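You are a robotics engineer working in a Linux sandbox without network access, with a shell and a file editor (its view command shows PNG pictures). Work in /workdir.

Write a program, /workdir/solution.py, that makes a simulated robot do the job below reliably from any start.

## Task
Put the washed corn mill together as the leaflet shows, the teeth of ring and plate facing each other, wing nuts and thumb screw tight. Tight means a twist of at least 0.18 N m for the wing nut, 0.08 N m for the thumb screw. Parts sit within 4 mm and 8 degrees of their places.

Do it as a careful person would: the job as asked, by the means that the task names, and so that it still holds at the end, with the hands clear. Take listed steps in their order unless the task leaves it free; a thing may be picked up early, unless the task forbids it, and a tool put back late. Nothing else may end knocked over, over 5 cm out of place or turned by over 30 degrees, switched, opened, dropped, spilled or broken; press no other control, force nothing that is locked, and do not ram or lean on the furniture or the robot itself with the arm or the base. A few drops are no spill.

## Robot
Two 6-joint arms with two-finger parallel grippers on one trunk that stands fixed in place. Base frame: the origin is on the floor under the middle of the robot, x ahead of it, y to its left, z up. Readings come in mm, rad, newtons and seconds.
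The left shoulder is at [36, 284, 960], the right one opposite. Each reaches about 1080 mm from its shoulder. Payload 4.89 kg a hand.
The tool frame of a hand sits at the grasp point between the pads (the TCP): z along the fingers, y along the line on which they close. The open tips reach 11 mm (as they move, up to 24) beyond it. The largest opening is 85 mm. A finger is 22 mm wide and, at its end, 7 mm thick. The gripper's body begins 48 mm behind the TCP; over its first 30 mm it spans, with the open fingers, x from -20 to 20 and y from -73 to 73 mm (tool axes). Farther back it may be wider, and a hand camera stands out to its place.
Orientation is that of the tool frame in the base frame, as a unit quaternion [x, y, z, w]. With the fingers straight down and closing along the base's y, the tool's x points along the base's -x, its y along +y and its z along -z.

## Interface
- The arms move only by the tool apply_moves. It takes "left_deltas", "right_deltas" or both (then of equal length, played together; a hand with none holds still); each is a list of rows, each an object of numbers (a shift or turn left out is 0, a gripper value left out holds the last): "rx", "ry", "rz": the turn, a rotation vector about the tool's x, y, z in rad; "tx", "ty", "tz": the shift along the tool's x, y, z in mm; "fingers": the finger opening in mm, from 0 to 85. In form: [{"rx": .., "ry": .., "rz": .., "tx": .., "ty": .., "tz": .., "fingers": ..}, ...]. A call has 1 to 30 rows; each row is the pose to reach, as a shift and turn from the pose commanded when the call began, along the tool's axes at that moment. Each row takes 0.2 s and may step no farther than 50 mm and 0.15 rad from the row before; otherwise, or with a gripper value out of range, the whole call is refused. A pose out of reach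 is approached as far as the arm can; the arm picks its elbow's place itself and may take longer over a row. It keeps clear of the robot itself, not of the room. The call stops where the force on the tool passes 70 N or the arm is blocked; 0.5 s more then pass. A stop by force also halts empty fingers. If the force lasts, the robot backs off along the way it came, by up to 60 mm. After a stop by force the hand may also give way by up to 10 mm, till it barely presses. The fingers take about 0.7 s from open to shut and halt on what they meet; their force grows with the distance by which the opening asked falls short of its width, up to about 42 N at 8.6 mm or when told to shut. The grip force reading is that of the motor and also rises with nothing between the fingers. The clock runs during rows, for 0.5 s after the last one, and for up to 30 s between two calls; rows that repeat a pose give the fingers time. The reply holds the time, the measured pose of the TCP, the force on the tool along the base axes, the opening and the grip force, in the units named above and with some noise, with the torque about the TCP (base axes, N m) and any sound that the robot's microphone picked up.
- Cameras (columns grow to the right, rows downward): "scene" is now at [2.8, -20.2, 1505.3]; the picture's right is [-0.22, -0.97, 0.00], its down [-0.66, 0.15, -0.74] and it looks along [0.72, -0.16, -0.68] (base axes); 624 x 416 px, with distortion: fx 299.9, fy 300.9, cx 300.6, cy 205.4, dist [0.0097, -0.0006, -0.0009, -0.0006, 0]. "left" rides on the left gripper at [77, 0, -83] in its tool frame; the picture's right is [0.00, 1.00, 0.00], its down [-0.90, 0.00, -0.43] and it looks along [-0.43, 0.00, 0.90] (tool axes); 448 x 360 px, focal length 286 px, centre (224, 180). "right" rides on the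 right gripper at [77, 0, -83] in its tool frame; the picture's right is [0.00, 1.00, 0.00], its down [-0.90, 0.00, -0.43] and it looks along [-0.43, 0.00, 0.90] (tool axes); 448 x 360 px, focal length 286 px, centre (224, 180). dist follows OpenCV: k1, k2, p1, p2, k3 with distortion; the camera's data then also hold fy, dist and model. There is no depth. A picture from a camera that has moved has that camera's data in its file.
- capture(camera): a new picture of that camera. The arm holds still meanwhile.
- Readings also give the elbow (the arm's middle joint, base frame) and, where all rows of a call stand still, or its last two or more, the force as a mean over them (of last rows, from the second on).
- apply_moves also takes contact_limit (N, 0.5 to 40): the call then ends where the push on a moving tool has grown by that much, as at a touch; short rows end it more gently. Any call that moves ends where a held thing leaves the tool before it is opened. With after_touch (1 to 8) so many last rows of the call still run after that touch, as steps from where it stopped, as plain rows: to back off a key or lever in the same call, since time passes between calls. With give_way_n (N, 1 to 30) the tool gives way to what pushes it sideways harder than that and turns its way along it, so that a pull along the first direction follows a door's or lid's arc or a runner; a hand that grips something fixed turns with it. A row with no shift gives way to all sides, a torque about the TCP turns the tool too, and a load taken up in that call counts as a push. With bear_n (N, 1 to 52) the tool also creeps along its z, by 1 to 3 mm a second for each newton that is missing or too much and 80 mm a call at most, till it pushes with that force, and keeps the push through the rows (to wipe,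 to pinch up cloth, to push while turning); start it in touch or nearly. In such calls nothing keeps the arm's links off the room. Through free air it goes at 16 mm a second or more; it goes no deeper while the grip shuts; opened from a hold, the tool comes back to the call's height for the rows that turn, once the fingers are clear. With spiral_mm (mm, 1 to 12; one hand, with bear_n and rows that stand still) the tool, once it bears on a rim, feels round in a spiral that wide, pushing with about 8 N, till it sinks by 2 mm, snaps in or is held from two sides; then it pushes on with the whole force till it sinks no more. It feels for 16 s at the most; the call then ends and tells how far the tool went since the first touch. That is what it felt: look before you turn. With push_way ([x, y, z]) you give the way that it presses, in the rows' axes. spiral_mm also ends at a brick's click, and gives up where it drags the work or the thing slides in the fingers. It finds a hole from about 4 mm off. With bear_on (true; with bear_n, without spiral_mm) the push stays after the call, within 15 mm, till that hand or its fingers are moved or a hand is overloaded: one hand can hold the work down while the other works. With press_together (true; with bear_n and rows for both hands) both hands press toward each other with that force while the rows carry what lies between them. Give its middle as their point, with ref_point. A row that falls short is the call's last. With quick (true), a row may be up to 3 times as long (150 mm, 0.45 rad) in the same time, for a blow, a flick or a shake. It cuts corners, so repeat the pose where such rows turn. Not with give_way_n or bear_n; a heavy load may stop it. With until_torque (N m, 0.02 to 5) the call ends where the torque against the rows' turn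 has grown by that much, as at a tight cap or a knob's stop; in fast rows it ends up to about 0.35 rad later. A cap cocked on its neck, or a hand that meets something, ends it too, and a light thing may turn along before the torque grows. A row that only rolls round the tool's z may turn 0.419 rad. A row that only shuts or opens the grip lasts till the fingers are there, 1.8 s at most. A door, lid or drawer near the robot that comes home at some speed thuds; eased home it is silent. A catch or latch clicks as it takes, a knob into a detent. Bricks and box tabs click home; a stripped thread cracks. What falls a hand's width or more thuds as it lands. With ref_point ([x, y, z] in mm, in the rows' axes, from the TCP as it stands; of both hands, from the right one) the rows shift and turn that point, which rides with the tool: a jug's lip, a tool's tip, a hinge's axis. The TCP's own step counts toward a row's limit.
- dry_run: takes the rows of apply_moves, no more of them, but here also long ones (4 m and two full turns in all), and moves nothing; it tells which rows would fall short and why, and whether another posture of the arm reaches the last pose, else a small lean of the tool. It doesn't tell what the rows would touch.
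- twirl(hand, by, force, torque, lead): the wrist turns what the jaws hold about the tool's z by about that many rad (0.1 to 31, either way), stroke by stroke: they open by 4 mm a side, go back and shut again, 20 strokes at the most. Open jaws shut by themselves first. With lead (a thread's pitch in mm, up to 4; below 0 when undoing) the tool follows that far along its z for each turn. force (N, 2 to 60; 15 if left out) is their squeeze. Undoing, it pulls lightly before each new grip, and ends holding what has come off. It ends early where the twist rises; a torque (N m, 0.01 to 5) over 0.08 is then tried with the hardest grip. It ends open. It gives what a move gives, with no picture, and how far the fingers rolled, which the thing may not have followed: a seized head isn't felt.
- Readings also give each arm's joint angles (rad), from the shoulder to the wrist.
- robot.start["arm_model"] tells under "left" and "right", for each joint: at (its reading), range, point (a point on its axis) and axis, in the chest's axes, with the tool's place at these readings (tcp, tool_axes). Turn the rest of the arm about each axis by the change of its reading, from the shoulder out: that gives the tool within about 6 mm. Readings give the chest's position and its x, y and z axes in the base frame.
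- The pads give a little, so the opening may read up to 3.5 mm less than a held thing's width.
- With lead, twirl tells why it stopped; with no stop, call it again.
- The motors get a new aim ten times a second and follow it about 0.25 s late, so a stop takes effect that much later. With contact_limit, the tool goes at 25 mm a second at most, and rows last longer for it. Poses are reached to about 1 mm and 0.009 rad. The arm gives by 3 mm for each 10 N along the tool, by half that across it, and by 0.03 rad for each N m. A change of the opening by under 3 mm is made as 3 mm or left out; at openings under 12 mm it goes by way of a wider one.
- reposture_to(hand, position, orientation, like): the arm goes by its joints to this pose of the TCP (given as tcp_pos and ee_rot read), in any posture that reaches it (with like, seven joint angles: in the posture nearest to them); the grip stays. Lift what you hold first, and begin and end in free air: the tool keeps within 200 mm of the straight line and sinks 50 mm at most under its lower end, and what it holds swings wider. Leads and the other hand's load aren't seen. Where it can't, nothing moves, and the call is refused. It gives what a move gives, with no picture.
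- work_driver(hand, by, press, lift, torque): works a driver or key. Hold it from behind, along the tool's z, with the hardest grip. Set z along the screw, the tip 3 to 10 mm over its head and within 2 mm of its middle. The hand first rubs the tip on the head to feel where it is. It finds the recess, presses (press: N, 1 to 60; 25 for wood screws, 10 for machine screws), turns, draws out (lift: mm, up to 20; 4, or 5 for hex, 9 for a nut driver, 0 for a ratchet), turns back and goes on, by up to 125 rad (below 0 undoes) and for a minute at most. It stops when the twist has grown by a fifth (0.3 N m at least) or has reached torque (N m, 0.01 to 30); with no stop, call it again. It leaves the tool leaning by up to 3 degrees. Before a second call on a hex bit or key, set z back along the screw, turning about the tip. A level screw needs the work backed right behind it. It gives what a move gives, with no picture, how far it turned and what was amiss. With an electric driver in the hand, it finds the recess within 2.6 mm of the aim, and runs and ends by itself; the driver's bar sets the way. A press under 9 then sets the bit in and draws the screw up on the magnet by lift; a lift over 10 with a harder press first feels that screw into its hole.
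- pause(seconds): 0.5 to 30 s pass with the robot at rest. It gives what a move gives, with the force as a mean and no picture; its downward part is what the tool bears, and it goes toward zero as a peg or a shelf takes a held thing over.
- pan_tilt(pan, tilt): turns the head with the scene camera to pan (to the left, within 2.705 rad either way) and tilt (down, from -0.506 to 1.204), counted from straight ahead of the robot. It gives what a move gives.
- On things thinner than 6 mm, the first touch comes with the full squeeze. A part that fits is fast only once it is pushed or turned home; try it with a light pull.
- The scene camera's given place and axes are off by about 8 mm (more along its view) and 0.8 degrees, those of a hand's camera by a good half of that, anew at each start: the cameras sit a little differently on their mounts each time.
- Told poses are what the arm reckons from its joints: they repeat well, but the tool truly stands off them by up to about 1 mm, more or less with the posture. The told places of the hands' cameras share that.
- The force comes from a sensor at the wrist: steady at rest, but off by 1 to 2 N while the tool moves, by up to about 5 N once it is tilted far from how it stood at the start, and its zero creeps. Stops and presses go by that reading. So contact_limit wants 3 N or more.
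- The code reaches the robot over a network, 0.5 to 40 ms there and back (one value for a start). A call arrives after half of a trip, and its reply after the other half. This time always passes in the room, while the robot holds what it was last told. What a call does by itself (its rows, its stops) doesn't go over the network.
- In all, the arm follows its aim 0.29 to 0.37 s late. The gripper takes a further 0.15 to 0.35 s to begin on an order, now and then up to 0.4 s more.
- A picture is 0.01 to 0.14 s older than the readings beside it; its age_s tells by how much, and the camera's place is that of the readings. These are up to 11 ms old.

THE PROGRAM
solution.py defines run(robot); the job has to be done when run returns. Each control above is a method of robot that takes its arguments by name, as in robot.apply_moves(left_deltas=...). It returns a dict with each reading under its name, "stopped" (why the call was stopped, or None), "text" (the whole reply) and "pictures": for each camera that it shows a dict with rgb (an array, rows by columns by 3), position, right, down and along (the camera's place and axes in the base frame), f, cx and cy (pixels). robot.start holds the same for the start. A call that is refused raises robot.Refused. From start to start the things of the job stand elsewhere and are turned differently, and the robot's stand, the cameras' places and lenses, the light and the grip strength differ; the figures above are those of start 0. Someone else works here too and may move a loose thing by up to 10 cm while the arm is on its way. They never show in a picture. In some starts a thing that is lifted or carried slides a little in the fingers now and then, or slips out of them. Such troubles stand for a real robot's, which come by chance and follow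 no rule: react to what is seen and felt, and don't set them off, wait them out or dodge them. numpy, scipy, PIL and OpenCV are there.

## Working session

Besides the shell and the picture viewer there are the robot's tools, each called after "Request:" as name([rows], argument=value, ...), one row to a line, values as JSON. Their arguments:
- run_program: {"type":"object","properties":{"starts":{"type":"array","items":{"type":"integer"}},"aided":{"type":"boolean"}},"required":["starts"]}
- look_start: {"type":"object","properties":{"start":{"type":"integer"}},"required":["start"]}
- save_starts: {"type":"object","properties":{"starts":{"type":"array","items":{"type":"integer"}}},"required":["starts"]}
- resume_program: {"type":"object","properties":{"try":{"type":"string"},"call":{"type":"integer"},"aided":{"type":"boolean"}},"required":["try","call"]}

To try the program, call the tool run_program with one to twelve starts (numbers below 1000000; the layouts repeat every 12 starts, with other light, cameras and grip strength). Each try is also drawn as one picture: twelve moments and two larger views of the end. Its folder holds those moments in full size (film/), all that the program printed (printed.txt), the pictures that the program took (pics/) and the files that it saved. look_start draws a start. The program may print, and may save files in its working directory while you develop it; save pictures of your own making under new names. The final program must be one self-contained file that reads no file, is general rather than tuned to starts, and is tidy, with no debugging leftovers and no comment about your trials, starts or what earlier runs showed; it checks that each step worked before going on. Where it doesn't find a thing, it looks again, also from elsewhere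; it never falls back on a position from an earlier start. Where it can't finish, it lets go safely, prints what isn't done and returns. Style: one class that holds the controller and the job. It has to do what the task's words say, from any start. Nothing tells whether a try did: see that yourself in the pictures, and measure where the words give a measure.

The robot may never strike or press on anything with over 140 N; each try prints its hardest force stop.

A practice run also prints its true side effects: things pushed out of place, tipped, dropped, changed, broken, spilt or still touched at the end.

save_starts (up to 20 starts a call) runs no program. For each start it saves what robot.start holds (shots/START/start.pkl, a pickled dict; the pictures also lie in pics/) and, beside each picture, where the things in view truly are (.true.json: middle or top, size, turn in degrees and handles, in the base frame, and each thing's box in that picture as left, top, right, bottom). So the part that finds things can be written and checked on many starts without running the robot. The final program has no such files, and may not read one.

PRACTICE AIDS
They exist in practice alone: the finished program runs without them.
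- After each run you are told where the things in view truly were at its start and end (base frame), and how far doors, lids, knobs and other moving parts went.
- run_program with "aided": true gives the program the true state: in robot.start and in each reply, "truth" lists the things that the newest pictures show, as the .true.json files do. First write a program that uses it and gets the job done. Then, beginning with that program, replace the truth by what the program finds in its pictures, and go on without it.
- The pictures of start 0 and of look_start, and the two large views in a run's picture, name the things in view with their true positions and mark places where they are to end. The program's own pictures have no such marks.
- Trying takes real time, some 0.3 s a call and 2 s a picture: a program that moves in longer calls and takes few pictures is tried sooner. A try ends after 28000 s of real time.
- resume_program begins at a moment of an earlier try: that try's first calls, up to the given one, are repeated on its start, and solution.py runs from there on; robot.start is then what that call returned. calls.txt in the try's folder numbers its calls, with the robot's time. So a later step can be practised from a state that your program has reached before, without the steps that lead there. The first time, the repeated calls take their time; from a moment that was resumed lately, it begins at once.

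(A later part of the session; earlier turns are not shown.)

```bash
cd /workdir && cat src/a_geometry.py src/b_models.py
```

```text
"""Puts the corn mill together with two arms, the head camera and the two hand cameras.

Lengths are in mm, angles in rad, and poses are 4 x 4 matrices in the robot's base frame unless
their name says otherwise. The bench frame has its origin on the table top under the face of the
mill's flange: x points to the back of the table, y along the barrel toward its mouth, z up.
"""
import itertools
from functools import partial
from types import SimpleNamespace

import cv2
import numpy as np
from scipy.spatial import ConvexHull, cKDTree
from scipy.spatial.transform import Rotation

X, Y, Z = np.eye(3)
HANDS = ("left", "right")
DEG = np.pi / 180
BOX_CORNERS = np.array(list(itertools.product((0, 1), repeat=3)))


# ---------------------------------------------------------------------------------------- poses

def unit(v):
    v = np.asarray(v, float)
    return v / np.maximum(np.linalg.norm(v, axis=-1, keepdims=True), 1e-12)


def norm(v):
    return np.linalg.norm(v, axis=-1)


def pose(axes=None, origin=(0, 0, 0)):
    matrix = np.eye(4)
    if axes is not None:
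        matrix[:3, :3] = axes
    matrix[:3, 3] = origin
    return matrix


def shift(vector):
    return pose(None, vector)


def turn(rotation_vector, about=(0, 0, 0)):
    axes = cv2.Rodrigues(np.asarray(rotation_vector, float))[0]
    return pose(axes, about - axes @ about)


def spin(axis, angle):
    c, s = np.cos(angle), np.sin(angle)
    return np.array((((1, 0, 0), (0, c, -s), (0, s, c)), ((c, 0, s), (0, 1, 0), (-s, 0, c)),
                     ((c, -s, 0), (s, c, 0), (0, 0, 1)))[axis])


def inverse(matrix):
    return pose(matrix[:3, :3].T, -matrix[:3, :3].T @ matrix[:3, 3])


def apply(matrix, points):
    return np.asarray(points) @ matrix[:3, :3].T + matrix[:3, 3]


def turn_of(matrix):
    return Rotation.from_matrix(matrix[:3, :3]).as_rotvec()


def small_move(six):
    """The pose for a shift (first three numbers) and a rotation vector (last three)."""
    return shift(six[:3]) @ turn(six[3:])


def six_of(matrix):
    return np.r_[matrix[:3, 3], turn_of(matrix)]


def frame(z, y, origin=(0, 0, 0)):
    """The pose with the given z axis whose y axis is as near as can be to the given one."""
    z = unit(z)
    x = unit(np.cross(y, z))
    return pose(np.c_[x, np.cross(z, x), z], origin)


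def angle_between(a, b):
    return float(np.arccos(np.clip(unit(a) @ unit(b), -1, 1)))


def swing(a, b):
    """The rotation vector of the shortest turn that takes direction a to direction b."""
    axis = np.cross(a, b)
    if norm(axis) < 1e-9:
        axis = np.cross(a, X if abs(unit(a)[0]) < 0.9 else Y)
    return unit(axis) * angle_between(a, b)


def direction(azimuth, lean):
    """The unit vector that leans from straight up toward an azimuth."""
    return np.array([np.sin(lean) * np.cos(azimuth), np.sin(lean) * np.sin(azimuth), np.cos(lean)])


def wrap(angle, period=2 * np.pi):
    return (angle + period / 2) % period - period / 2


def corners_of(low, high):
    return (low[:, None] + (high - low)[:, None] * BOX_CORNERS).reshape(-1, 3)


def box_distance(points, low, high):
    """Signed distances of points from boxes that are square to the axes; arrays broadcast."""
    beyond = np.maximum(low - points, points - high)
    return norm(np.maximum(beyond, 0)) + np.minimum(beyond.max(axis=-1), 0)


# --------------------------------------------------------------------------------------- solids

def hull(points, paint, crease=50 * DEG):
    """A convex piece: its corners, face planes, triangles, and edges with their two normals."""
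    points = np.asarray(points, float)
    shape = ConvexHull(points)
    normals = shape.equations[:, :3]
    face, corner = np.nonzero(shape.neighbors > np.arange(len(normals))[:, None])
    other = shape.neighbors[face, corner]
    bend = np.einsum("ij,ij->i", normals[face], normals[other])
    edges = np.stack([points[shape.simplices[face, (corner + 1) % 3]],
                      points[shape.simplices[face, (corner + 2) % 3]],
                      normals[face], normals[other]], axis=1)
    real = bend < 0.99999
    distinct = np.unique(shape.equations.round(4), axis=0, return_index=True)[1]
    return SimpleNamespace(corners=points[shape.vertices], planes=shape.equations[distinct],
                           triangles=points[shape.simplices], edges=edges[real],
                           sharp=bend[real] < np.cos(crease), paint=paint, bore=None)


def block(xs, ys, zs, paint, bevel=0.0):
    corners = np.array(list(itertools.product(xs, ys, zs)), float)
    if not bevel:
        return hull(corners, paint)
    inward = bevel * np.sign(corners.mean(axis=0) - corners)
    return hull(np.vstack([corners + inward * (1 - axis) for axis in (X, Y, Z)]), paint)


def slab(axis, span, outline, paint):
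    """A convex outline, given in the two other coordinates, drawn out along axis 0, 1 or 2."""
    return hull([np.insert(np.array(p, float), axis, end) for p in outline for end in span], paint)


def rod(axis, stations, widths, paint, at=(0, 0), bore=None, floor=0.0):
    """A round piece along axis 0, 1 or 2, with a diameter (and bore) at each of its stations."""
    def circles(places, diameters):
        count = 4 * int(np.ceil(np.sqrt(np.max(diameters)) * 1.3))
        angles = np.arange(count) * 2 * np.pi / count
        circle = np.c_[np.cos(angles), np.sin(angles)] / 2
        return np.vstack([np.insert(circle * width + at, axis, place, axis=1)
                          for place, width in zip(places, np.broadcast_to(diameters, len(places)))])

    piece = hull(circles(stations, widths), paint)
    if bore is not None:
        piece.bore = hull(circles((stations[0] + floor, *stations[1:]), bore), paint)
    return piece


def depth_in(piece, points):
    """How deep points lie in a piece's material; below zero outside of it."""
    depth = -(points @ piece.planes[:, :3].T + piece.planes[:, 3]).max(axis=1)
    return np.minimum(depth, -depth_in(piece.bore, points)) if piece.bore else depth


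def thin_out(points, spacing):
    return points[np.unique(np.floor(points / spacing), axis=0, return_index=True)[1]]


def skin_of(piece, spacing):
    """Points spread over a piece's surface."""
    points = []
    for a, b, c in np.vstack([piece.triangles] + ([piece.bore.triangles] if piece.bore else [])):
        a, b, c = min(((a, b, c), (b, c, a), (c, a, b)), key=lambda t: norm(t[1] - t[2]))
        along = np.linspace(0, 1, int(max(norm(b - a), norm(c - a)) / spacing) + 2)[:, None, None]
        across = np.linspace(b, c, int(norm(c - b) / spacing) + 2)
        points.append((a + along * (across - a)).reshape(-1, 3))
    points = np.vstack(points)
    if piece.bore:
        probes = 0.3 * np.array(list(itertools.product((-1, 1), repeat=3)))
        points = points[np.any([depth_in(piece, points + p) > 0 for p in probes], axis=0)]
    return points


def solid(pieces, spacing=1.5):
    """A thing made of convex pieces, with points along its edges. A piece without paint only
    takes up room."""
    edges = np.vstack([p.edges for p in pieces if p.paint]
                      + [p.bore.edges[p.bore.sharp] for p in pieces if p.bore])
    sharp = np.concatenate([p.sharp for p in pieces if p.paint])
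    rim = np.arange(len(edges)) >= len(sharp)
    sharp = np.r_[sharp, np.ones(rim.sum(), bool)]
    lengths = norm(edges[:, 1] - edges[:, 0])
    counts = np.maximum(1, np.round(lengths / spacing)).astype(int)
    index = np.repeat(np.arange(len(edges)), counts)
    share = np.concatenate([(np.arange(n) + 0.5) / n for n in counts])[:, None]
    points = edges[index, 0] * (1 - share) + edges[index, 1] * share
    outside = np.all([depth_in(p, points) < 0.05 for p in pieces], axis=0)
    index, points = index[outside], points[outside]
    corners = np.vstack([p.corners for p in pieces])
    middle = (corners.min(axis=0) + corners.max(axis=0)) / 2
    for piece in pieces:
        piece.middle = (piece.corners.min(axis=0) + piece.corners.max(axis=0)) / 2
        piece.radius = norm(piece.corners - piece.middle).max()
    return SimpleNamespace(
        pieces=pieces, points=points, tangents=unit(edges[index, 1] - edges[index, 0]),
        normals=edges[index, 2:], sharp=sharp[index], rim=rim[index],
        lengths=(lengths / counts)[index], corners=corners[ConvexHull(corners).vertices],
        middle=middle, radius=norm(corners - middle).max(), spacing=spacing, skin=None)


def skin(shape):
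    if shape.skin is None:
        shape.skin = thin_out(np.vstack([skin_of(p, shape.spacing) for p in shape.pieces]),
                              shape.spacing)
    return shape.skin


def crossing(piece, eye, rays):
    """Where rays from an eye enter and leave a convex piece, in multiples of their lengths."""
    height = (piece.planes[:, :3] @ eye + piece.planes[:, 3])[:, None]
    slope = piece.planes[:, :3] @ rays.T
    slope[np.abs(slope) < 1e-9] = 1e-9
    where = -height / slope
    return np.where(slope < 0, where, 0).max(axis=0), np.where(slope > 0, where, 1e9).min(axis=0)


def first_hit(shape, eye, rays, graze=0.0):
    """For unit rays: the distance to the solid (inf for a miss) and the piece that is met."""
    nearest, met = np.full(len(rays), np.inf), np.full(len(rays), -1)
    for number, piece in enumerate(shape.pieces):
        toward = piece.middle - eye
        near = np.nonzero(toward @ toward - (rays @ toward) ** 2 < piece.radius ** 2)[0]
        if not len(near):
            continue
        enter, leave = crossing(piece, eye, rays[near])
        if piece.bore:
            first, last = crossing(piece.bore, eye, rays[near])
            enter = np.where((first < enter + 0.01) & (last > enter), last, enter)
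        hit = (leave > enter + graze + 0.02) & (enter < nearest[near])
        nearest[near[hit]], met[near[hit]] = enter[hit], number
    return nearest, met


def hidden_by(shape, eye, points):
    sight = points - eye
    return first_hit(shape, eye, unit(sight), graze=0.3)[0] < norm(sight) - 0.6


# ------------------------------------------------------------------------- the mill and its parts

TABLE_TOP = 740.0
AXIS = 149.8  # the height of the barrel's axis
STUD_X, STUD_Y, STUD_FOOT, STUD_TOP = 52.2, 58.6, AXIS - 24.4, AXIS - 3.3
THROAT_Y, THROAT_TOP = -45.1, AXIS + 41.4
RACK_X, RACK_TOP, BOARD_TOP = -205.1, 7.6, 10.3
LEAFLET_LEAN = 0.47
WORK_AREA = np.array([(-290, -540), (170, 390)])
FLOORS = (((RACK_X - 32.7, RACK_X + 32.7), (-348.3, 270.9), (0, RACK_TOP)),  # rack
          ((-64.9, 64.9), (-119.7, 85.7), (0, BOARD_TOP)),                   # mill's board
          ((20.2, 69), (-314.6, -255.2), (0, 7.6)))                          # foot of crank stand


def room_boxes(leaflet):
    """What stands round the mill's end of the table, as (pose, low, high) in the bench frame."""
    level = pose()
    stairs = shift((0, -369, 577)) @ turn(0.574 * X)
    pump_leaflet = shift((141, 390, 0)) @ turn(LEAFLET_LEAN * Y)
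    boxes = [(level, (-295, -548, -740), (520, 915, 0)),          # table
             (level, (-360, 950, -740), (600, 1500, 1200)),       # side wall
             (level, (-250, 535, 0), (40, 900, 175)),             # pump
             (level, (-215, 363, 0), (5, 540, 26)),               # tray and impeller
             (pump_leaflet, (0, -215, 0), (12, 215, 305)),
             (leaflet, (-10, -222, 0), (12, 222, 310)),
             (stairs, (-101, -1500, -3), (600, 1500, 400)),       # stringers
             (stairs, (-250, -1500, 105), (600, 1500, 1200))]     # treads and railing
    boxes += [(level, *np.transpose(spans)) for spans in FLOORS]
    return (np.array([inverse(b[0]) for b in boxes]), np.array([b[1] for b in boxes], float),
            np.array([b[2] for b in boxes], float))


def mill_body():
    on_axis = (0, AXIS)
    column = [((-89.6, 20), (-38.4, 20)), ((-73.7, 48.5), (-48.4, 48.5)),
              ((-70.1, 100), (-44.4, 100)), ((-76.3, 128.2), (-28.5, 128.2))]
    pieces = [rod(1, (-84, 7.1), 37, "steel", on_axis, bore=33),
              rod(1, (-90.5, -5.9), 45.8, "steel", on_axis, bore=35, floor=7),
              rod(1, (-5.9, 0), 61.7, "steel", on_axis, bore=35),
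              rod(1, (-105.1, -90), 27.6, "steel", on_axis, bore=14.7),
              rod(2, (AXIS + 12, THROAT_TOP), 42, "steel", (0, THROAT_Y), bore=31),
              block((-37.9, 37.9), (-98.1, -30.8), (9, 20), "steel", 1),
              block(*FLOORS[1], "pine"), rod(2, (BOARD_TOP, 14.3), 60, "pine", (0, 21), bore=51)]
    pieces += [slab(0, (-9, 9), low + high, "steel") for low, high in itertools.pairwise(column)]
    for s in (1, -1):
        pieces += [block((s * 44.1, s * 60.4), (-10, 70), (AXIS - 33.7, STUD_FOOT), "steel", 1),
                   block((s * 22, s * 60.4), (-13.4, -0.7), (AXIS - 33.7, AXIS - 6.5), "steel", 1),
                   rod(2, (STUD_FOOT, STUD_TOP), 5.4, "steel", (s * STUD_X, STUD_Y))]
    return solid(pieces, 2)


def stands():
    """The drying rack with its slots and cradles, and the stands for crank and hopper."""
    pieces = [block(*FLOORS[0], "pine"), block(*FLOORS[2], "pine"),
              rod(2, (RACK_TOP, 19), 15.4, "pine", (RACK_X, -325.6), bore=7),
              block((34.5, 54.7), (-273.5, -258.5), (7, 147), "pine"),
              rod(1, (-312.3, -273), 13.7, "pine", (44.6, 135.4)),
              rod(2, (0, 20), 58, "pine", (-86, -319.5), bore=32)]
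    pieces += [block((RACK_X - 16, RACK_X + 16), (y - 2.4, y + 2.4), (RACK_TOP, 21), "pine")
               for y in (28.3, 14.9, -37.2, -49.5)]
    chocks = (((15, 22.7), (18, 25), 13), ((15, 22.7), (-47, -40), 13), ((12, 18), (152, 203), 12),
              ((8, 14), (-105, -89), 11), ((9, 15), (-157, -145), 11))
    pieces += [block(RACK_X + s * np.array(xs), ys, (RACK_TOP, top), "pine")
               for xs, ys, top in chocks for s in (1, -1)]
    return solid(pieces, 2.5)


def grip(at, across, width, play=4.0, cost=0.0):
    """A place to hold a part by; its middle may lie up to `play` beside that of the pads."""
    return SimpleNamespace(at=np.array(at, float), across=across, width=width, play=play, cost=cost)


def kind_of(name, pieces, rests, grips, round_=False, twins=(), spacing=1.5, teeth=0):
    """A kind of part. Rests are the directions in it that can point up while it lies still,
    twins the half turns that leave it looking the same, teeth the side of z that has them."""
    shape = solid(pieces, spacing)
    cell = np.sqrt(shape.radius) / 3.2
    return SimpleNamespace(name=name, shape=shape, cell=cell, points=thin_out(skin(shape), 0.8 * cell),
                           paint=pieces[0].paint, paints={p.paint for p in pieces} - {None},
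                           rests=unit(rests), grips=grips, round=round_, teeth=teeth,
                           twins=[pose()] + [turn(np.pi * axis) for axis in twins])


def part_kinds():
    wing = [(6, 2.3), (17, 9.5), (17, 19), (15.5, 20.6), (8.4, 20.6), (6, 13)]
    yield kind_of("auger", [rod(2, (-97, -95.5, 95.5, 97), (11, 14, 14, 11), "steel"),
                         rod(2, (-30.5, 56.5), 19, "steel"), rod(2, (-24, 50), 25, None),
                         rod(2, (-21, -20), 31.6, None), rod(2, (46, 47), 31.6, None)],
               [X], [grip((0, 0, 74), X, 14, 0)], round_=True, spacing=2)
    yield kind_of("ring", [rod(2, (0, 6.6), 58, "iron", bore=39.6)], [X, Z, -Z],
               [grip((0, 0, 3.3), X, 58, 9.5)], round_=True, teeth=1)
    yield kind_of("plate", [rod(2, (0, 6.6), 58, "iron", bore=16.4),
                         rod(2, (6.6, 18.5), 24, "iron", bore=16.4)],
               [Z, -Z, (0.47, 0, -0.88), X, (1, 0, 0.3), (1, 0, -0.3)],
               [grip((0, 0, 3.3), X, 58, 8), grip((0, 0, 13), X, 24, 8)], round_=True, teeth=-1)
    yield kind_of("collar", [rod(2, (-7.8, 7.8), 21.8, "brass", bore=15)], [X, Z],
               [grip((0, 0, 0), X, 21.8, 7)], round_=True, twins=[X], spacing=1)
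    yield kind_of("yoke", [block((-64.2, 64.2), (-10.8, 10.8), (0, 8.8), "steel"),
                        block((-10.7, 10.7), (-8.7, 8.7), (6, 36.7), "steel", 1.3),
                        rod(1, (-12.3, 30.8), 7.2, "steel", (0, 24)),
                        rod(1, (8.7, 14.1), 15.7, "brass", (0, 24)),
                        rod(1, (30.8, 40), 21.3, "brass", (0, 24))]
               + [rod(2, (8, 8.81), 7.3, "steel", (s * STUD_X, 0)) for s in (1, -1)],
               [Z, (0, 1, 0.1), (0, -0.4, 0.9), (0, -0.6, -0.8), (0.46, 0, -0.89), (-0.46, 0, -0.89)],
               [grip((0, 0, 25), X, 21.4), grip((0, 35.4, 24), X, 21.3, cost=2)]
               + [grip((s * 27, 0, 6), Y, 21.6, cost=3) for s in (1, -1)])
    yield kind_of("wing nut", [rod(2, (0, 11.7), 15, "brass", bore=6.4)]
               + [slab(1, (-1.8, 1.8), [(s * x, z) for x, z in wing], "brass") for s in (1, -1)],
               [Y, Z, -Z, (0, 0.87, -0.5), (0.34, 0.93, 0.1), (-0.34, 0.93, 0.1)],
               [grip((0, 0, 14.3), X, 34, 7)], twins=[Z], spacing=1)
    yield kind_of("spacer", [rod(2, (-6.1, 6.1), 27.2, "nylon", bore=16.5)], [X, Z],
               [grip((0, 0, 0), X, 27.2, 8)], round_=True, twins=[X], spacing=1)
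    yield kind_of("crank", [rod(1, (-70.5, -52.3, -24.6, -3.7), (18.2, 25.4, 23.8, 15.8), "red",
                             (0, -100)),
                         rod(1, (-9.7, 9.7), 26, "steel", bore=16),
                         rod(2, (9, 23.9), 15.8, "steel", bore=8.3),
                         block((-6.4, 6.4), (-1, 7), (-100, -10), "steel", 1),
                         rod(1, (-3.7, 6.5), 20, "steel", (0, -100))],
               [Z, (1, 0, -0.03), (-1, 0, -0.03), (0, -1, -0.03)],
               [grip((0, 0, 0), spin(1, roll * DEG) @ X, 26) for roll in (0, 20, -20)])
    yield kind_of("thumb screw", [block((-11.7, 11.7), (-2.4, 2.4), (3.6, 19), "brass", 0.8),
                               rod(2, (0, 3.2), 12.4, "brass"), rod(2, (-9.4, 0), 5.3, "steel")],
               [(0, 0.97, -0.23), (0, 0.94, 0.34), (0.35, 0.92, -0.15), (-0.35, 0.92, -0.15), Z],
               [grip((0, 0, 11.3), X, 23.6, 7)], twins=[Z], spacing=1)
    yield kind_of("hopper", [rod(2, (15, 61.4), (40, 97.8), "steel", bore=(23.8, 92)),
                          rod(2, (0, 15), 30, "steel", bore=23.8),
                          rod(2, (61.4, 76), 97.8, "steel", bore=92)],
               [Z, -Z, (0.87, 0, 0.48)], [grip((46.8, 0, 69), X, 4.2)], round_=True, spacing=2)
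    yield kind_of("lid", [rod(2, (7.7, 12.5), 99.8, "red"), rod(2, (0, 7.7), 88, "red"),
                       rod(2, (12.5, 20), 17.8, "red"),
                       rod(2, (20, 23, 33.6, 35.6), (17.8, 23.6, 23.6, 18.6), "red")],
               [Z, -Z, (0.5, 0, -0.87)], [grip((0, 0, 28.3), X, 23.6)], round_=True, spacing=2)
    yield kind_of("cup", [rod(2, (0, 35.2), (46.7, 60.4), "blue", bore=(42.8, 57), floor=3)],
               [Z, -Z, (0.98, 0, 0.19)], [grip((0, 0, 33), X, 60)], round_=True)


MILL, STANDS = mill_body(), stands()
KINDS = {part.name: part for part in part_kinds()}
```

```bash
cd /workdir && cat src/c_arm.py src/e_motion.py
```

```text
# ------------------------------------------------------------------------------------------ arms
# Joint vectors hold the six joints that move. The left arm is the mirror image of the right one.

ARM_BASE = np.array([60.0, -420.0, 960.0])
UPPER_ARM, FOREARM, SIDE_STEP, WRIST_LINK, HAND_LENGTH = 425.0, 392.0, 134.0, 100.0, 242.0
JOINT_LOW = np.array([-2.0, -1.5, 0.16, -1.05, -2.85, -2.98])
JOINT_HIGH = np.array([2.0, 1.9, 2.7, 4.66, 2.85, 2.98])
JOINT_WEIGHT = np.array([1.5, 1.5, 1.0, 0.6, 0.6, 0.3])
STRAIGHT_WRIST = 0.22  # with the fifth joint nearer to zero, a tool pose leaves the posture open
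FINGERS_DOWN = np.diag([-1.0, 1.0, -1.0])
MIRROR = {"right": np.eye(4), "left": np.diag([1.0, -1.0, 1.0, 1.0])}
CAMERA_MOUNT = frame((-0.4305, 0, 0.9026), (-0.9026, 0, -0.4305), (76.5, 0, -84.0))
OPEN = 85.0
JOINT_LEVER = np.array([700.0, 600.0, 400.0, 280.0, 250.0, 100.0])
FOLDED = np.array([-0.7, -0.5, 2.1, 1.6, 1.57, 0.0])  # out of the head camera's sight
TRUNK = (np.array([(-150, -560, 0), (-150, -90, 0)]), np.array([(190, 560, 830), (90, 90, 1650)]))
TRAVEL_MARGIN = 14.0
TRAVEL_HEIGHT = TABLE_TOP + 90  # above every loose part, wherever it may have been put


def arm_chain(hand, joints):
    """The tool's pose, and the points that the arm's links run through."""
    swivel, lift, elbow, pitch, yaw, roll = joints
    at_elbow = UPPER_ARM * np.array([np.sin(lift), 0, np.cos(lift)])
    at_wrist = at_elbow + FOREARM * np.array([np.sin(lift + elbow), 0, np.cos(lift + elbow)])
    wrist = spin(1, lift + elbow - pitch)
    axes = wrist @ spin(0, np.pi / 2 - yaw) @ spin(2, -roll) @ FINGERS_DOWN
    last = at_wrist + SIDE_STEP * Y + WRIST_LINK * wrist[:, 0]
    points = [138 * Y, at_elbow + 138 * Y, at_elbow + 7 * Y, at_wrist + 7 * Y,
              at_wrist + SIDE_STEP * Y, last, last + 110 * axes[:, 2]]
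    base = MIRROR[hand] @ pose(spin(2, swivel), ARM_BASE)
    return base @ pose(axes, last + HAND_LENGTH * axes[:, 2]) @ MIRROR[hand], apply(base, points)


def joints_for(hand, tool, side=1):
    """The joints for a tool pose, with the wrist bent to one side (1 or -1), or None."""
    tool = MIRROR[hand] @ tool @ MIRROR[hand]
    wrist = tool[:3, 3] - HAND_LENGTH * tool[:3, 2] - ARM_BASE
    out = np.hypot(wrist[0], wrist[1])
    if out < SIDE_STEP + 20:
        return None
    swivel = np.arctan2(wrist[1], wrist[0]) - np.arcsin(SIDE_STEP / out)
    axes = spin(2, -swivel) @ tool[:3, :3] @ FINGERS_DOWN
    yaw = side * np.arccos(min(1.0, max(-1.0, -axes[1, 2])))
    slope = np.arctan2(side * axes[0, 2], side * axes[2, 2])
    ahead = np.sqrt(out ** 2 - SIDE_STEP ** 2) - WRIST_LINK * np.cos(slope)
    up = wrist[2] + WRIST_LINK * np.sin(slope)
    bend = (ahead ** 2 + up ** 2 - UPPER_ARM ** 2 - FOREARM ** 2) / (2 * UPPER_ARM * FOREARM)
    if abs(bend) > 1 or abs(yaw) < STRAIGHT_WRIST:
        return None
    elbow = np.arccos(bend)
    lift = np.arctan2(ahead, up) - np.arctan2(FOREARM * np.sin(elbow), UPPER_ARM + FOREARM * bend)
    rest = (spin(1, slope) @ spin(0, np.pi / 2 - yaw)).T @ axes
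    joints = np.array([swivel, lift, elbow, wrap(lift + elbow - slope - 1.8) + 1.8, yaw,
                       -np.arctan2(rest[1, 0], rest[0, 0])])
    return joints if np.all((joints > JOINT_LOW) & (joints < JOINT_HIGH)) else None


def arm_ball_table():
    """Balls that cover the arm: their middles as blends of the chain's points, and their radii."""
    links = ((0, 8, 62), (1, 3, 78), (2, 10, 48), (3, 3, 46), (4, 2, 46), (5, 3, 44))
    knots = np.eye(7)
    balls = [((1 - s) * knots[first] + s * knots[first + 1], radius)
             for first, count, radius in links for s in np.arange(1, count + 1) / count]
    balls += [(knots[joint], 60) for joint in (3, 4, 5)]
    return np.array([b[0] for b in balls]), np.array([b[1] for b in balls], float)


ARM_BLEND, ARM_RADII = arm_ball_table()
LONG_LINKS = slice(0, 19)  # the balls of the upper arm and forearm, which the hand can fold onto


def tip_reach(opening):
    """How far the finger tips stand beyond the TCP at an opening."""
    return np.sqrt(57.5 ** 2 - (opening / 2 - 5.6) ** 2) - 33.0


def hand_boxes(narrow, wide):
    """Boxes (low and high corners, tool frame) round the hand between two openings."""
    inner, outer = narrow / 2, wide / 2
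    long, short = tip_reach(max(narrow, 11.0)), tip_reach(wide)
    finger = [((-11, inner, short - 38), (11, outer + 8, long)),
              ((-8, inner + 6, short - 38), (8, outer + 14, long - 17)),
              ((-19.5, inner + 1, short - 58), (19.5, outer + 20, long - 36)),
              ((-14, inner + 8, short - 60), (14, outer + 31, long - 42)),
              ((-19.5, max(inner - 14, 0), -95), (19.5, max(outer + 31, 62), long - 53))]
    other = [((low[0], -high[1], low[2]), (high[0], -low[1], high[2])) for low, high in finger]
    body = [((-31, -43, -90), (31, 43, -62)), ((-38, -43, -145), (38, 43, -80)),
            ((30, -26, -130), (104, 26, -70))]
    boxes = np.array(finger + other + body, float)
    return boxes[:, 0], boxes[:, 1]


def other(hand):
    return HANDS[hand == "left"]


def effort(start, goal):
    """A measure of the way between two postures; passing the straight wrist counts extra."""
    return np.abs(goal - start) @ JOINT_WEIGHT + 1.5 * (start[4] * goal[4] < 0)


def legs(start, goal):
    """The postures of a joint move; through the straight wrist only the fifth joint turns."""
    if start[4] * goal[4] > 0:
        return [start, goal]
    before = start + (goal - start) * start[4] / (start[4] - goal[4])
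    after = before.copy()
    after[4] = 0.3 * np.sign(goal[4])
    before[4] = -after[4]
    return [start, before, after, goal]


def sweep(hand, start, goal):
    """Tool poses, one for each row, along a straight line in joint space."""
    flips = start[4] * goal[4] < 0
    for count in itertools.count(7 if flips else 1, 2 if flips else 1):
        tools = [arm_chain(hand, joints)[0] for joints in np.linspace(start, goal, count + 1)]
        steps = np.array([six_of(inverse(a) @ b) for a, b in itertools.pairwise(tools)])
        if (norm(steps[:, :3]).max() < 44 and norm(steps[:, 3:]).max() < 0.135
                and np.abs(goal - start).max() / count < 0.2):
            return tools[1:]


def line(start, goal, step, turn_step=0.13):
    """Tool poses, one for each row, along a straight line."""
    six = six_of(inverse(start) @ goal)
    count = int(max(norm(six[:3]) / step, norm(six[3:]) / turn_step)) + 1
    return [start @ small_move(six * share) for share in np.arange(1, count + 1) / count]


def finger_poses(opening):
    """The two fingers in the tool frame; a finger's origin is at the tip of its gripping face."""
    tip = shift((0, opening / 2, tip_reach(opening)))
    return tip, turn(np.pi * Z) @ tip


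FINGER = solid([block((-11.4, 11.4), (-0.3, 7), (-38, 0.4), "black"),
                slab(0, (-7.5, 7.5), [(6, -2), (9, -2), (14, -20), (16, -45), (6, -45)], "black"),
                slab(0, (-20, 20), [(1, -39), (18, -36), (60, -62), (60, -90), (-8, -90)], "black")])


class Setback(Exception):
    """A step did not come out as it should."""


class MillAssembler:
    """Moves the arms, finds the parts and puts them together."""

    def __init__(self, robot):
        self.robot = robot
        self.state = dict(robot.start)
        self.random = np.random.default_rng(0)
        self.aim = {hand: self.tool(hand) for hand in HANDS}
        self.told_mount = {hand: inverse(self.tool(hand))
                           @ make_view(robot.start["pictures"][hand]).pose for hand in HANDS}
        self.mount = dict(self.told_mount)
        self.hands = []
        self.things = []
        self.load = {hand: None for hand in HANDS}
        self.bench = None
        self.room = None
        self.cloud = None

    # ------------------------------------------------------------------------------- readings

    def tool(self, hand):
        return pose(Rotation.from_quat(self.state[hand + "_ee_rot"]).as_matrix(),
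                    self.state[hand + "_tcp_pos"])

    def joints(self, hand):
        return np.delete(self.state[hand + "_joint angles"], 2)

    def side(self, hand):
        return 1 if self.joints(hand)[4] > 0 else -1

    def opening(self, hand):
        return float(np.clip(self.state[hand + "_gripper_width"], 0, OPEN + 0.5))

    def force(self, hand):
        return np.array(self.state[hand + "_contact_force"], float)

    def torque(self, hand):
        return np.array(self.state[hand + "_ft_torque"], float)

    # ------------------------------------------------------------------------------ clearance

    def room_distance(self, points):
        frames, low, high = self.room
        frames = frames @ inverse(self.bench)
        local = points @ frames[:, :3, :3].transpose(0, 2, 1) + frames[:, None, :3, 3]
        return box_distance(local, low[:, None], high[:, None]).min(axis=0)

    def arm_is_clear(self, hand, tool, chain):
        balls = ARM_BLEND @ chain
        reach = ARM_RADII + 12
        ends = apply(tool, [(0, 0, 0), (0, 45, -55), (0, -45, -55), (77, 0, -95)])
        if np.any(norm(balls[LONG_LINKS, None] - ends) < ARM_RADII[LONG_LINKS, None] + 55):
            return False
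        other_tool, other_chain = arm_chain(other(hand), self.joints(other(hand)))
        others = np.vstack([ARM_BLEND @ other_chain, apply(other_tool, [-20 * Z])])
        if norm(np.vstack([balls, ends])[:, None] - others).min() < 190:
            return False
        if box_distance(np.vstack([balls[11:], ends])[:, None], *TRUNK).min() < 90:
            return False
        if self.bench is None:
            return True
        return bool(np.all(self.room_distance(balls) > reach)
                    and np.all(self.cloud.query(balls, distance_upper_bound=92)[0] > reach))

    def points_clearance(self, points, enough):
        return min(enough, self.room_distance(points).min(),
                   self.cloud.query(points, distance_upper_bound=enough)[0].min())

    def hand_clearance(self, tool, boxes, enough):
        """The hand's distance from the room and the things, up to what is enough."""
        low, high = boxes
        least = min(enough, self.room_distance(apply(tool, corners_of(low, high))).min())
        middles, radii = apply(tool, (low + high) / 2), norm(high - low) / 2 + enough
        near = self.cloud.query(middles, distance_upper_bound=radii.max())[0] < radii
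        for box in np.nonzero(near)[0]:
            if least < 0:
                break
            points = self.cloud.data[self.cloud.query_ball_point(middles[box], radii[box])]
            points = (points - tool[:3, 3]) @ tool[:3, :3]
            least = min(least, box_distance(points, low[box], high[box]).min())
        return least

    def may_travel(self, hand, joints, opening, load=None, margin=TRAVEL_MARGIN):
        """Whether a posture lies in free air. The load is given as points in the tool frame."""
        tool, chain = arm_chain(hand, joints)
        if not self.arm_is_clear(hand, tool, chain):
            return False
        if self.bench is None:
            return True
        boxes = hand_boxes(opening, opening)
        if apply(tool, corners_of(*boxes))[:, 2].min() < TRAVEL_HEIGHT + margin - TRAVEL_MARGIN:
            return False
        if load is not None:
            points = apply(tool, load)
            if (points[:, 2].min() < TRAVEL_HEIGHT + margin - TRAVEL_MARGIN
                    or self.points_clearance(points, margin) < margin):
                return False
        return self.hand_clearance(tool, boxes, margin) >= margin

    # ---------------------------------------------------------------------------------- moves

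    def send(self, hand, tools, fingers=None, **options):
        """Plays tool poses as rows. Tells whether the hand got to the last one."""
        for first in range(0, len(tools), 30):
            rows = [dict(zip(("tx", "ty", "tz", "rx", "ry", "rz"),
                             six_of(inverse(self.aim[hand]) @ tool).round(5).tolist()))
                    for tool in tools[first:first + 30]]
            if fingers is not None:
                rows[0]["fingers"] = float(np.clip(fingers, 0, OPEN))
            self.state = self.robot.apply_moves(**{hand + "_deltas": rows}, **options)
            if self.state["stopped"] or "out of reach" in self.state["text"]:
                self.aim[hand] = self.tool(hand)
                return False
            self.aim[hand] = tools[first + len(rows) - 1]
        return True

    def slide(self, hand, goal, step=40.0, rest=0, **options):
        """Moves the tool in a straight line."""
        return self.send(hand, line(self.aim[hand], goal, step) + [goal] * rest, **options)

    def set_fingers(self, hand, opening):
        self.send(hand, [self.aim[hand]], fingers=opening)

    def leg_is_clear(self, hand, start, goal):
        for a, b in itertools.pairwise(legs(start, goal)):
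            count = int(np.abs(b - a) @ JOINT_LEVER / 25) + 2
            for share in self.random.permutation(np.linspace(0, 1, count)[1:]):
                if not self.may_travel(hand, a + share * (b - a), self.opening(hand), self.load[hand]):
                    return False
        return True

    def route(self, hand, start, goal):
        """Postures from start to goal with clear legs between them, grown from both ends."""
        if self.leg_is_clear(hand, start, goal):
            return [start, goal]
        trees = [[start]], [[goal]]
        for attempt in range(500):
            grown, facing = trees[attempt % 2], trees[1 - attempt % 2]
            path = grown[self.random.integers(len(grown))]
            via = path[-1] + self.random.normal(size=6) * (0.1 + attempt / 400) / JOINT_WEIGHT ** 0.5
            via[1:3] += (FOLDED[1:3] - via[1:3]) * self.random.uniform(0, 0.5)
            via = np.clip(via, JOINT_LOW, JOINT_HIGH)
            if abs(via[4]) < 0.3 or not self.leg_is_clear(hand, path[-1], via):
                continue
            grown.append(path + [via])
            nearest = min(facing, key=lambda p: effort(p[-1], via))
            if self.leg_is_clear(hand, nearest[-1], via):
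                whole = grown[-1] + nearest[::-1]
                return self.shortened(hand, whole[::-1] if attempt % 2 else whole)
        return None

    def shortened(self, hand, path):
        for skip in range(len(path) - 1, 1, -1):
            if self.leg_is_clear(hand, path[0], path[skip]):
                return path[:1] + self.shortened(hand, path[skip:])
        return path if len(path) < 3 else path[:1] + self.shortened(hand, path[1:])

    def travel(self, hand, goal):
        """Takes the arm to a posture through free air. Tells whether it got there."""
        path = self.route(hand, self.joints(hand), goal)
        if path is None:
            return False
        tools = [tool for leg in itertools.pairwise(path) for a, b in itertools.pairwise(legs(*leg))
                 for tool in sweep(hand, a, b)]
        return self.send(hand, tools + tools[-1:])

    # -------------------------------------------------------------------------------- looking

    def picture(self, hand):
        data = self.robot.capture(camera=hand)["pictures"][hand]
        view = make_view(data)
        view.hand, view.opening = hand, self.opening(hand)
        view.tool = view.pose @ inverse(self.told_mount[hand])
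        view.mount = self.mount[hand]
        view.pose = view.tool @ view.mount
        self.aim[hand] = view.tool
        return view

    def viewpoint(self, hand, target, toward, distance, slack=0.35):
        """A clear posture in which the hand's camera sees a point from about a direction."""
        here, found = self.joints(hand), []
        for attempt in range(400):
            stray = self.random.normal(size=3) * slack * attempt / 800
            line_of_sight = -unit(toward + stray)
            camera = frame(line_of_sight, unit(self.random.normal(size=3)),
                           target - distance * line_of_sight) @ turn(-0.1 * X)
            for side in (1, -1):
                joints = joints_for(hand, camera @ inverse(CAMERA_MOUNT), side)
                if joints is not None:
                    cost = effort(here, joints) + 8 * angle_between(toward, -line_of_sight)
                    found.append((cost, joints))
        for _, joints in sorted(found, key=lambda item: item[0])[:150]:
            if self.may_travel(hand, joints, OPEN, margin=TRAVEL_MARGIN + 5):
                return joints
        return None
```

```bash
cd /workdir && cat src/d_vision.py
```

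```text
# ---------------------------------------------------------------------------------------- vision

def make_view(data):
    """A picture without distortion, with its camera."""
    matrix = np.array([[data["f"], 0, data["cx"] - 0.5],
                       [0, data.get("fy", data["f"]), data["cy"] - 0.5], [0, 0, 1]])
    rgb = np.asarray(data["rgb"], np.float32)
    if data.get("dist") is not None:
        rgb = cv2.undistort(rgb, matrix, np.asarray(data["dist"], float))
    axes = Rotation.from_matrix(np.c_[data["right"], data["down"], data["along"]]).as_matrix()
    return SimpleNamespace(image=cv2.GaussianBlur(rgb, (0, 0), 0.6), matrix=matrix,
                           pose=pose(axes, data["position"]), hand=None)


def pixels_of(view, seen):
    """The pixels of points that are given in the camera's frame."""
    seen = seen @ view.matrix.T
    return seen[..., :2] / np.maximum(seen[..., 2:], 1.0)


def project(view, points):
    return pixels_of(view, (points - view.pose[:3, 3]) @ view.pose[:3, :3])


def rays_of(view, pixels):
    """Unit rays through pixels, in the camera's frame."""
    return unit(np.insert(np.asarray(pixels, float), 2, 1, axis=-1) @ np.linalg.inv(view.matrix).T)


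def on_level(view, pixels, height):
    rays = rays_of(view, pixels) @ view.pose[:3, :3].T
    return view.pose[:3, 3] + rays * (height - view.pose[2, 3]) / np.minimum(rays[..., 2:], -1e-3)


def in_picture(view, pixels, border=3):
    size = np.array(view.image.shape[1::-1])
    return np.all((pixels > border) & (pixels < size - 1 - border), axis=-1)


def sample(image, pixels):
    """An image's values at an array (rows by columns by 2) of pixels."""
    return cv2.remap(image, pixels.astype(np.float32), None, cv2.INTER_LINEAR,
                     borderMode=cv2.BORDER_REPLICATE)


def behind_fingers(view, seen):
    """Which points, given in a hand camera's frame, its own fingers hide."""
    points, eye = apply(view.mount, seen), view.mount[:3, 3]
    hidden = np.zeros(len(seen), bool)
    for finger in finger_poses(view.opening):
        local = inverse(finger)
        hidden |= hidden_by(FINGER, apply(local, eye), apply(local, points))
    return hidden


def outline(view, shape, seen_at, blockers=(), most=400):
    """The visible edges of a solid at a pose in the camera's frame: points, tangents, lengths."""
    eye = inverse(seen_at)[:3, 3]
    facing = np.einsum("ijk,ik->ij", shape.normals, eye - shape.points) > 0
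    index = np.nonzero((facing[:, 0] != facing[:, 1]) | (shape.sharp & facing[:, 0]) | shape.rim)[0]
    index = index[in_picture(view, pixels_of(view, apply(seen_at, shape.points[index])))]
    stride = len(index) // (2 * most) + 1
    index = index[::stride]
    index = index[~hidden_by(shape, eye, shape.points[index])]
    seen = apply(seen_at, shape.points[index])
    hidden = behind_fingers(view, seen) if view.hand else seen[:, 2] < 0
    for blocker, where in blockers:
        local = inverse(where) @ view.pose
        hidden |= hidden_by(blocker, local[:3, 3], apply(local, seen))
    index, seen = index[~hidden], seen[~hidden]
    pixels = pixels_of(view, seen)
    along = pixels_of(view, seen + shape.tangents[index] @ seen_at[:3, :3].T) - pixels
    return SimpleNamespace(points=shape.points[index], pixels=pixels,
                           normals=unit(along)[:, ::-1] * (1, -1),
                           lengths=norm(along) * shape.lengths[index] * stride)


def edges_across(view, marks, reach):
    """For each outline point: the offsets of the picture's edges across it, and their strengths."""
    offsets = np.arange(-np.ceil(reach) - 2, np.ceil(reach) + 3)
    profile = sample(view.image, marks.pixels[:, None] + offsets[:, None] * marks.normals[:, None])
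    change, colour = profile[:, 2:] - profile[:, :-2], profile[:, 2:] + profile[:, :-2] + 40
    brighter = np.einsum("ijk,ijk->ij", change, unit(colour))
    slope = np.sqrt(np.maximum(9 * norm(change) ** 2 - 8 * brighter ** 2, 1e-6))
    before, peak, after = slope[:, :-2], slope[:, 1:-1], slope[:, 2:]
    is_peak = (peak >= before) & (peak > after)
    between = 0.5 * (before - after) / np.where(is_peak, before - 2 * peak + after, -np.inf)
    contrast = (2 * peak / norm(colour[:, 1:-1])) ** 2
    return offsets[2:-2] + between, is_peak * contrast / (contrast + 0.16 ** 2)


def edge_support(view, marks, spread=0.8):
    """For each outline point: how well the picture shows an edge there, from 0 to 1."""
    if not len(marks.points):
        return np.zeros(0)
    offsets, strengths = edges_across(view, marks, 2.5 * spread)
    return (strengths * np.exp(-0.5 * (offsets / spread) ** 2)).max(axis=1)


def support(shape, where, views, blockers=()):
    """The share of a solid's outline that pictures show as edges."""
    shown = whole = 0.0
    for view in views:
        marks = outline(view, shape, inverse(view.pose) @ where, blockers)
        shown += edge_support(view, marks) @ marks.lengths
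        whole += marks.lengths.sum()
    return shown / (whole + 10)


def fit_edges(sightings, doubt, spreads, start=0.0):
    """Adjusts parameters until outlines lie on the pictures' edges.

    A sighting is a view, a solid, a function from the parameters to the solid's pose in the
    camera's frame, and the things that may hide it. The parameters are zero, give or take
    their doubt. The search narrows through the spreads (pixels).
    """
    doubt = np.asarray(doubt, float)
    scaled = start / doubt
    for spread in spreads:
        rows = []
        for view, shape, place, blockers in sightings:
            marks = outline(view, shape, place(scaled * doubt), blockers)
            if len(marks.points) < 5:
                continue
            nudged = [pixels_of(view, apply(place((scaled + nudge) * doubt), marks.points))
                      for nudge in 1e-3 * np.eye(len(doubt))]
            slopes = np.einsum("pij,ij->ip", nudged - marks.pixels, marks.normals) / 1e-3
            rows.append((slopes, marks.lengths, *edges_across(view, marks, 2.5 * spread + 1)))
        if not rows:
            break
        slopes, lengths, offsets, strengths = map(np.concatenate, zip(*rows))
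        step = np.zeros(len(doubt))
        for _ in range(8):
            misses = offsets - (slopes @ step)[:, None]
            odds = strengths ** 2 * np.exp(-0.5 * (misses / spread) ** 2)
            odds *= (lengths / (odds.sum(axis=1) + 0.1) / (8 * spread ** 2))[:, None]
            step = np.linalg.solve(slopes.T * odds.sum(axis=1) @ slopes + np.eye(len(doubt)),
                                   slopes.T @ (odds * offsets).sum(axis=1) - scaled)
        scaled += step
    return scaled * doubt


def grid_of(*ranges):
    return np.stack(np.meshgrid(*ranges, indexing="ij"), axis=-1)


def find_bench(view, cell=6.0):
    """Matches the pattern of the pale boards on the table. Gives its likeness and the bench."""
    floor = grid_of(np.arange(0, 1700, cell), np.arange(-1400, 1400, cell), [TABLE_TOP + 8])[:, :, 0]
    pixels = project(view, floor)
    red, green, blue = np.log(sample(view.image, pixels) + 8).transpose(2, 0, 1)
    pine = np.minimum(green - blue, 0.6) + green - red + 0.15 * green
    pine = np.clip(pine - cv2.GaussianBlur(pine, (0, 0), 40 / cell), -0.1, 0.1) / 0.1
    pine *= in_picture(view, pixels)
    steps = np.arange(-70, 71) * cell
    around, best = grid_of(steps, steps), (-1, None)
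    low, high = np.transpose(FLOORS, (2, 0, 1))[:, :, :2]
    for yaw in np.arange(-80, 81, 2) * DEG:
        local = around @ spin(2, yaw)[:2, :2]
        beyond = box_distance(local[:, :, None], low, high).min(axis=2)
        pattern = (np.abs(beyond) < 24) * -np.sign(beyond).astype(np.float32)
        likeness = cv2.matchTemplate(pine, pattern, cv2.TM_CCORR) / np.abs(pattern).sum()
        row, column = np.unravel_index(likeness.argmax(), likeness.shape)
        if likeness.max() > best[0]:
            best = likeness.max(), pose(spin(2, yaw), floor[row + 70, column + 70] - 8 * Z)
    return best


def find_leaflet(view, bench):
    """The pose of the mill's leaflet in the bench frame: where its frame is white against dark."""
    along, up = np.linspace(-195, 195, 14), np.linspace(15, 280, 8)
    rim = np.array([(0, y, z) for y in along for z in (0, 297)]
                   + [(0, y, z) for y in (-210, 210) for z in up])
    inward = 9 * (np.sign(np.clip(rim, (0, -200, 10), (0, 200, 290)) - rim))
    feet = grid_of(np.arange(80, 380, 6), np.arange(-420, -100, 6), [0]).reshape(-1, 1, 3)
    white, best = np.log(view.image.min(axis=2) + 8), (-np.inf, None)
    for yaw in np.arange(-33, 34, 3) * DEG:
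        leaning = turn(yaw * Z) @ turn(LEAFLET_LEAN * Y)
        inside, outside = (sample(white, project(view, apply(bench, feet + apply(leaning, edge))))
                           for edge in (rim + inward, rim - inward))
        contrast = np.clip(inside - outside, -0.3, 0.3).mean(axis=1)
        if contrast.max() > best[0]:
            best = contrast.max(), shift(feet[contrast.argmax(), 0]) @ leaning
    return best[1]


def cover(view, corner_sets, grow=0):
    """The mask of the pixels that convex bodies, given by their corners, take up."""
    mask = np.zeros(view.image.shape[:2], np.uint8)
    for corners in corner_sets:
        seen = apply(inverse(view.pose), corners)
        if seen[:, 2].max() > 20:
            pixels = np.clip(pixels_of(view, np.maximum(seen, (-np.inf, -np.inf, 20))), -9e3, 9e3)
            cv2.fillConvexPoly(mask, cv2.convexHull(pixels.round().astype(np.int32)), 1)
    return cv2.dilate(mask, np.ones((2 * grow + 1,) * 2, np.uint8)) > 0


def bodies(shape, where):
    return [apply(where, piece.corners) for piece in shape.pieces]


def read_paints(view, bench, room):
    """Notes in a view where loose parts can show, and how much each pixel looks like a paint."""
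    tiles = grid_of(np.arange(-276, 200, 100), np.arange(-532, 400, 100), [0]).reshape(-1, 1, 3)
    hiding = [apply(inverse(local), corners_of(low[None], high[None]))
              for local, low, high in list(zip(*room))[2:6]]
    hiding += [p.corners for p in MILL.pieces + STANDS.pieces if p.middle[2] > 25 or p.paint != "pine"]
    fingers = [c for finger in finger_poses(view.opening) for c in bodies(FINGER, view.tool @ finger)]
    view.free = cover(view, apply(bench, tiles + BOX_CORNERS * (100, 100, 0)))
    view.free &= ~cover(view, [apply(bench, corners) for corners in hiding] + fingers, 2)
    red, green, blue = np.log(view.image + 6).transpose(2, 0, 1)
    ruddy, golden = red - green, green - blue
    wood = view.free & (red - blue > 0.15) & (green > 3.7) & (ruddy < 0.5)
    wood_ruddy, wood_golden, wood_light = (
        [np.median(channel[wood]) for channel in (ruddy, golden, green)] if wood.sum() > 2000
        else (0.25, 0.3, 4.7))
    yellow = golden - ruddy - min(wood_golden - wood_ruddy, 0.17)
    grey = (0.55 * (wood_ruddy + wood_golden) - ruddy - golden) / 0.1
    glint = np.minimum((0.4 * wood_ruddy - ruddy) / 0.04, (yellow - 0.1) / 0.06)
    paints = {"steel": np.minimum(grey, (golden + 0.25) / 0.1),
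              "iron": np.maximum(grey, np.minimum((wood_light - 0.7 - green) / 0.2, grey + 2.5)),
              "nylon": np.minimum(grey, (green - wood_light + 0.1) / 0.2),
              "brass": np.maximum((yellow - 0.33) / 0.1, glint),
              "red": np.minimum((ruddy - wood_ruddy - 0.14) / 0.08, (-yellow - 0.05) / 0.06),
              "blue": (-0.2 - golden) / 0.15}
    view.paints = {paint: np.clip(0.5 + 0.5 * value, 0, 1).astype(np.float32)
                   for paint, value in paints.items()}


def evidence(view, kind):
    """Per pixel: 1 where it has one of a part's paints, -1 where not, 0 where that can't be told."""
    painted = np.max([view.paints[paint] for paint in kind.paints], axis=0)
    return (2 * painted - 1) * view.free


def likely_spots(kind, views, bench, count):
    """The places in the work area where most of a part's main paint shows."""
    (near, right), (far, left) = WORK_AREA
    floor = apply(bench, grid_of(np.arange(near, far, 3), np.arange(right, left, 3),
                                 [min(kind.shape.radius, 50) * 0.4])[:, :, 0])
    total, weights = 0.0, 0.2
    for view in views:
        pixels = project(view, floor)
        weight = sample(view.free.astype(np.float32), pixels) * in_picture(view, pixels)
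        weight *= unit(view.pose[:3, 3] - floor)[..., 2] ** 4
        total, weights = total + weight * sample(view.paints[kind.paint], pixels), weights + weight
    heat, spots = cv2.GaussianBlur(total / weights, (0, 0), kind.shape.radius / 9), []
    while len(spots) < count and heat.max() > 0.06:
        spots.append(floor[np.unravel_index(heat.argmax(), heat.shape)])
        heat[norm(floor - spots[-1]) < min(1.3 * kind.shape.radius, 55)] = 0
    return spots


def best_views(views, spot, radius, count=3):
    """Near, steep and unhindered views of a spot that differ in their direction."""
    around = spot + grid_of(*[np.linspace(-0.7, 0.7, 5) * radius] * 2, [0])[:, :, 0]
    sights, worth = unit([view.pose[:3, 3] - spot for view in views]), []
    for view, sight in zip(views, sights):
        pixels = project(view, around)
        shown = np.mean(sample(view.free.astype(np.float32), pixels) * in_picture(view, pixels))
        worth.append(shown ** 2 * sight[2] / norm(view.pose[:3, 3] - spot) ** 2 * (shown > 0.35))
    worth, chosen = np.array(worth), []
    while len(chosen) < count and worth.max() > 0:
        chosen.append(views[worth.argmax()])
        worth *= np.minimum(norm(sights - sights[worth.argmax()]), 0.5)
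    return chosen


def floor_under(bench, points):
    """The height of the table or board under each point."""
    low, high = np.transpose(FLOORS, (2, 0, 1))
    over = box_distance(apply(inverse(bench), points)[..., None, :2], low[:, :2], high[:, :2]) < 0
    return bench[2, 3] + (over * high[:, 2]).max(axis=-1)


def resting(kind, up, yaw, spot, bench):
    """A part's pose as it lies at a spot with one of its directions pointing up."""
    where = shift(spot) @ turn(yaw * Z) @ turn(swing(up, Z)) @ shift(-kind.shape.middle)
    points = apply(where, kind.points)
    return shift((floor_under(bench, points) - points[:, 2]).max() * Z) @ where


def difference(kind, a, b):
    """How far a part's rim moves from one pose to another, turns that don't show left aside."""
    middle = kind.shape.middle
    axes = slice(2, 3) if kind.round else slice(0, 3)
    turned = min(norm(((a @ twin)[:3, axes] - b[:3, axes]).T).max() for twin in kind.twins)
    return norm(apply(a, middle) - apply(b, middle)) + turned * kind.shape.radius


def guesses(kind, spot, views, bench, count):
    """Resting poses near a spot whose silhouettes best cover the part's paints."""
    cell, half = kind.cell, int(1.3 * kind.shape.radius / kind.cell)
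    steps = np.arange(-half - half // 2, half + half // 2 + 1) * cell
    floor = spot + grid_of(steps, steps, [0])[:, :, 0]
    patches = []
    for view in views:
        pixels = project(view, floor)
        soft = cv2.GaussianBlur(evidence(view, kind), (0, 0), 0.4 * cell)
        patches.append((sample(soft, pixels) + 0.4) * in_picture(view, pixels))
    found = []
    for up in kind.rests:
        yaws = 1 if kind.round and abs(up[2]) > 0.99 else 60 if kind.shape.radius > 65 else 24
        for yaw in np.arange(yaws) * 2 * np.pi / yaws:
            where, covered = resting(kind, up, yaw, spot, bench), 0.0
            for view, patch in zip(views, patches):
                eye = view.pose[:3, 3]
                rays = apply(where, kind.points) - eye
                cells = (eye - spot + rays * (spot[2] - eye[2]) / rays[:, 2:])[:, :2] / cell
                silhouette = np.zeros((2 * half + 1,) * 2, np.float32)
                silhouette[tuple(np.clip(cells + half + 0.5, 0, 2 * half).astype(int).T)] = 1
                covered = covered + cv2.matchTemplate(patch, silhouette, cv2.TM_CCORR)
            row, column = np.unravel_index(covered.argmax(), covered.shape)
            found.append((covered.max(), up, yaw, floor[row + half, column + half]))
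    chosen = []
    for covered, *lie in sorted(found, key=lambda item: -item[0]):
        where = resting(kind, *lie, bench)
        if covered <= 0 or len(chosen) == count:
            break
        if all(difference(kind, where, known) > 0.33 * kind.shape.radius for known in chosen):
            chosen.append(where)
    return chosen


def fit_pose(shape, where, views, doubt, spreads, blockers=(), axes=None):
    """Adjusts a solid's pose to pictures. The doubt is along and about the given axes."""
    pivot = pose(axes, apply(where, shape.middle))
    rest = inverse(pivot) @ where

    def place(x, view):
        return inverse(view.pose) @ pivot @ small_move(x) @ rest

    sightings = [(view, shape, partial(place, view=view), blockers) for view in views]
    return pivot @ small_move(fit_edges(sightings, doubt, spreads)) @ rest


def stripes(kind, where, view):
    """How plainly the face of ring or plate that is turned to a camera shows teeth, 0 to 1."""
    front = apply(inverse(where), view.pose[:3, 3])[2] > 0
    angles = np.arange(192) * 2 * np.pi / 192
    circle = np.c_[24.5 * np.cos(angles), 24.5 * np.sin(angles), np.full(192, 6.6 * front)]
    light = np.log(sample(view.image, project(view, apply(where, circle))[None])[0, :, 1] + 20)
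    waves = np.abs((np.diff(light, append=light[0]) * np.exp(24j * angles)).reshape(6, -1).mean(axis=1))
    return float(np.clip(np.median(waves) / 0.03 - 0.3, 0, 1))


def likeness(kind, where, views, blockers=()):
    """How well a part at a pose explains pictures, by edges, paint and teeth."""
    middle = apply(where, kind.shape.middle)
    shared, total, teeth = 0.0, 1.0, []
    for view in views:
        scale = view.matrix[0, 0] / norm(view.pose[:3, 3] - middle)
        own = np.zeros(view.free.shape, np.uint8)
        pixels = project(view, apply(where, skin(kind.shape)))
        own[tuple(pixels[in_picture(view, pixels)].round().astype(int).T[::-1])] = 1
        own = cv2.morphologyEx(own, cv2.MORPH_CLOSE, np.ones((5, 5), np.uint8))
        around = cv2.dilate(own, np.ones((2 * int(10 * scale) + 1,) * 2, np.uint8)) * view.free > 0
        painted, own = (evidence(view, kind)[around] + 1) / 2, own[around] > 0
        shared, total = shared + 2 * painted[own].sum(), total + own.sum() + painted.sum()
        facing = unit(view.pose[:3, 3] - middle) @ where[:3, 2] * kind.teeth
        if abs(facing) > 0.4:
            teeth.append(abs(stripes(kind, where, view) - (facing < 0)))
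    return (support(kind.shape, where, views, blockers) * shared / total
            * (0.5 + 0.5 * np.mean(teeth) if teeth else 1))


def recognise(kind, spot, views, bench, blockers, count=4, hunches=()):
    """The likeness and the pose of a part that is supposed to lie at a spot."""
    views, best = best_views(views, spot, kind.shape.radius), (0.0, None)
    for where in list(hunches) + guesses(kind, spot, views, bench, count) if views else ():
        lean = min(0.15, 4 / kind.shape.radius)
        spreads = (3, 2, 1.2, 0.8) if kind.shape.radius < 25 else (5, 3, 2, 1.2, 0.8)
        where = fit_pose(kind.shape, where, views, (4, 4, 2, lean, lean, 0.2), spreads, blockers)
        best = max(best, (likeness(kind, where, views, blockers), where), key=lambda item: item[0])
    return best
```

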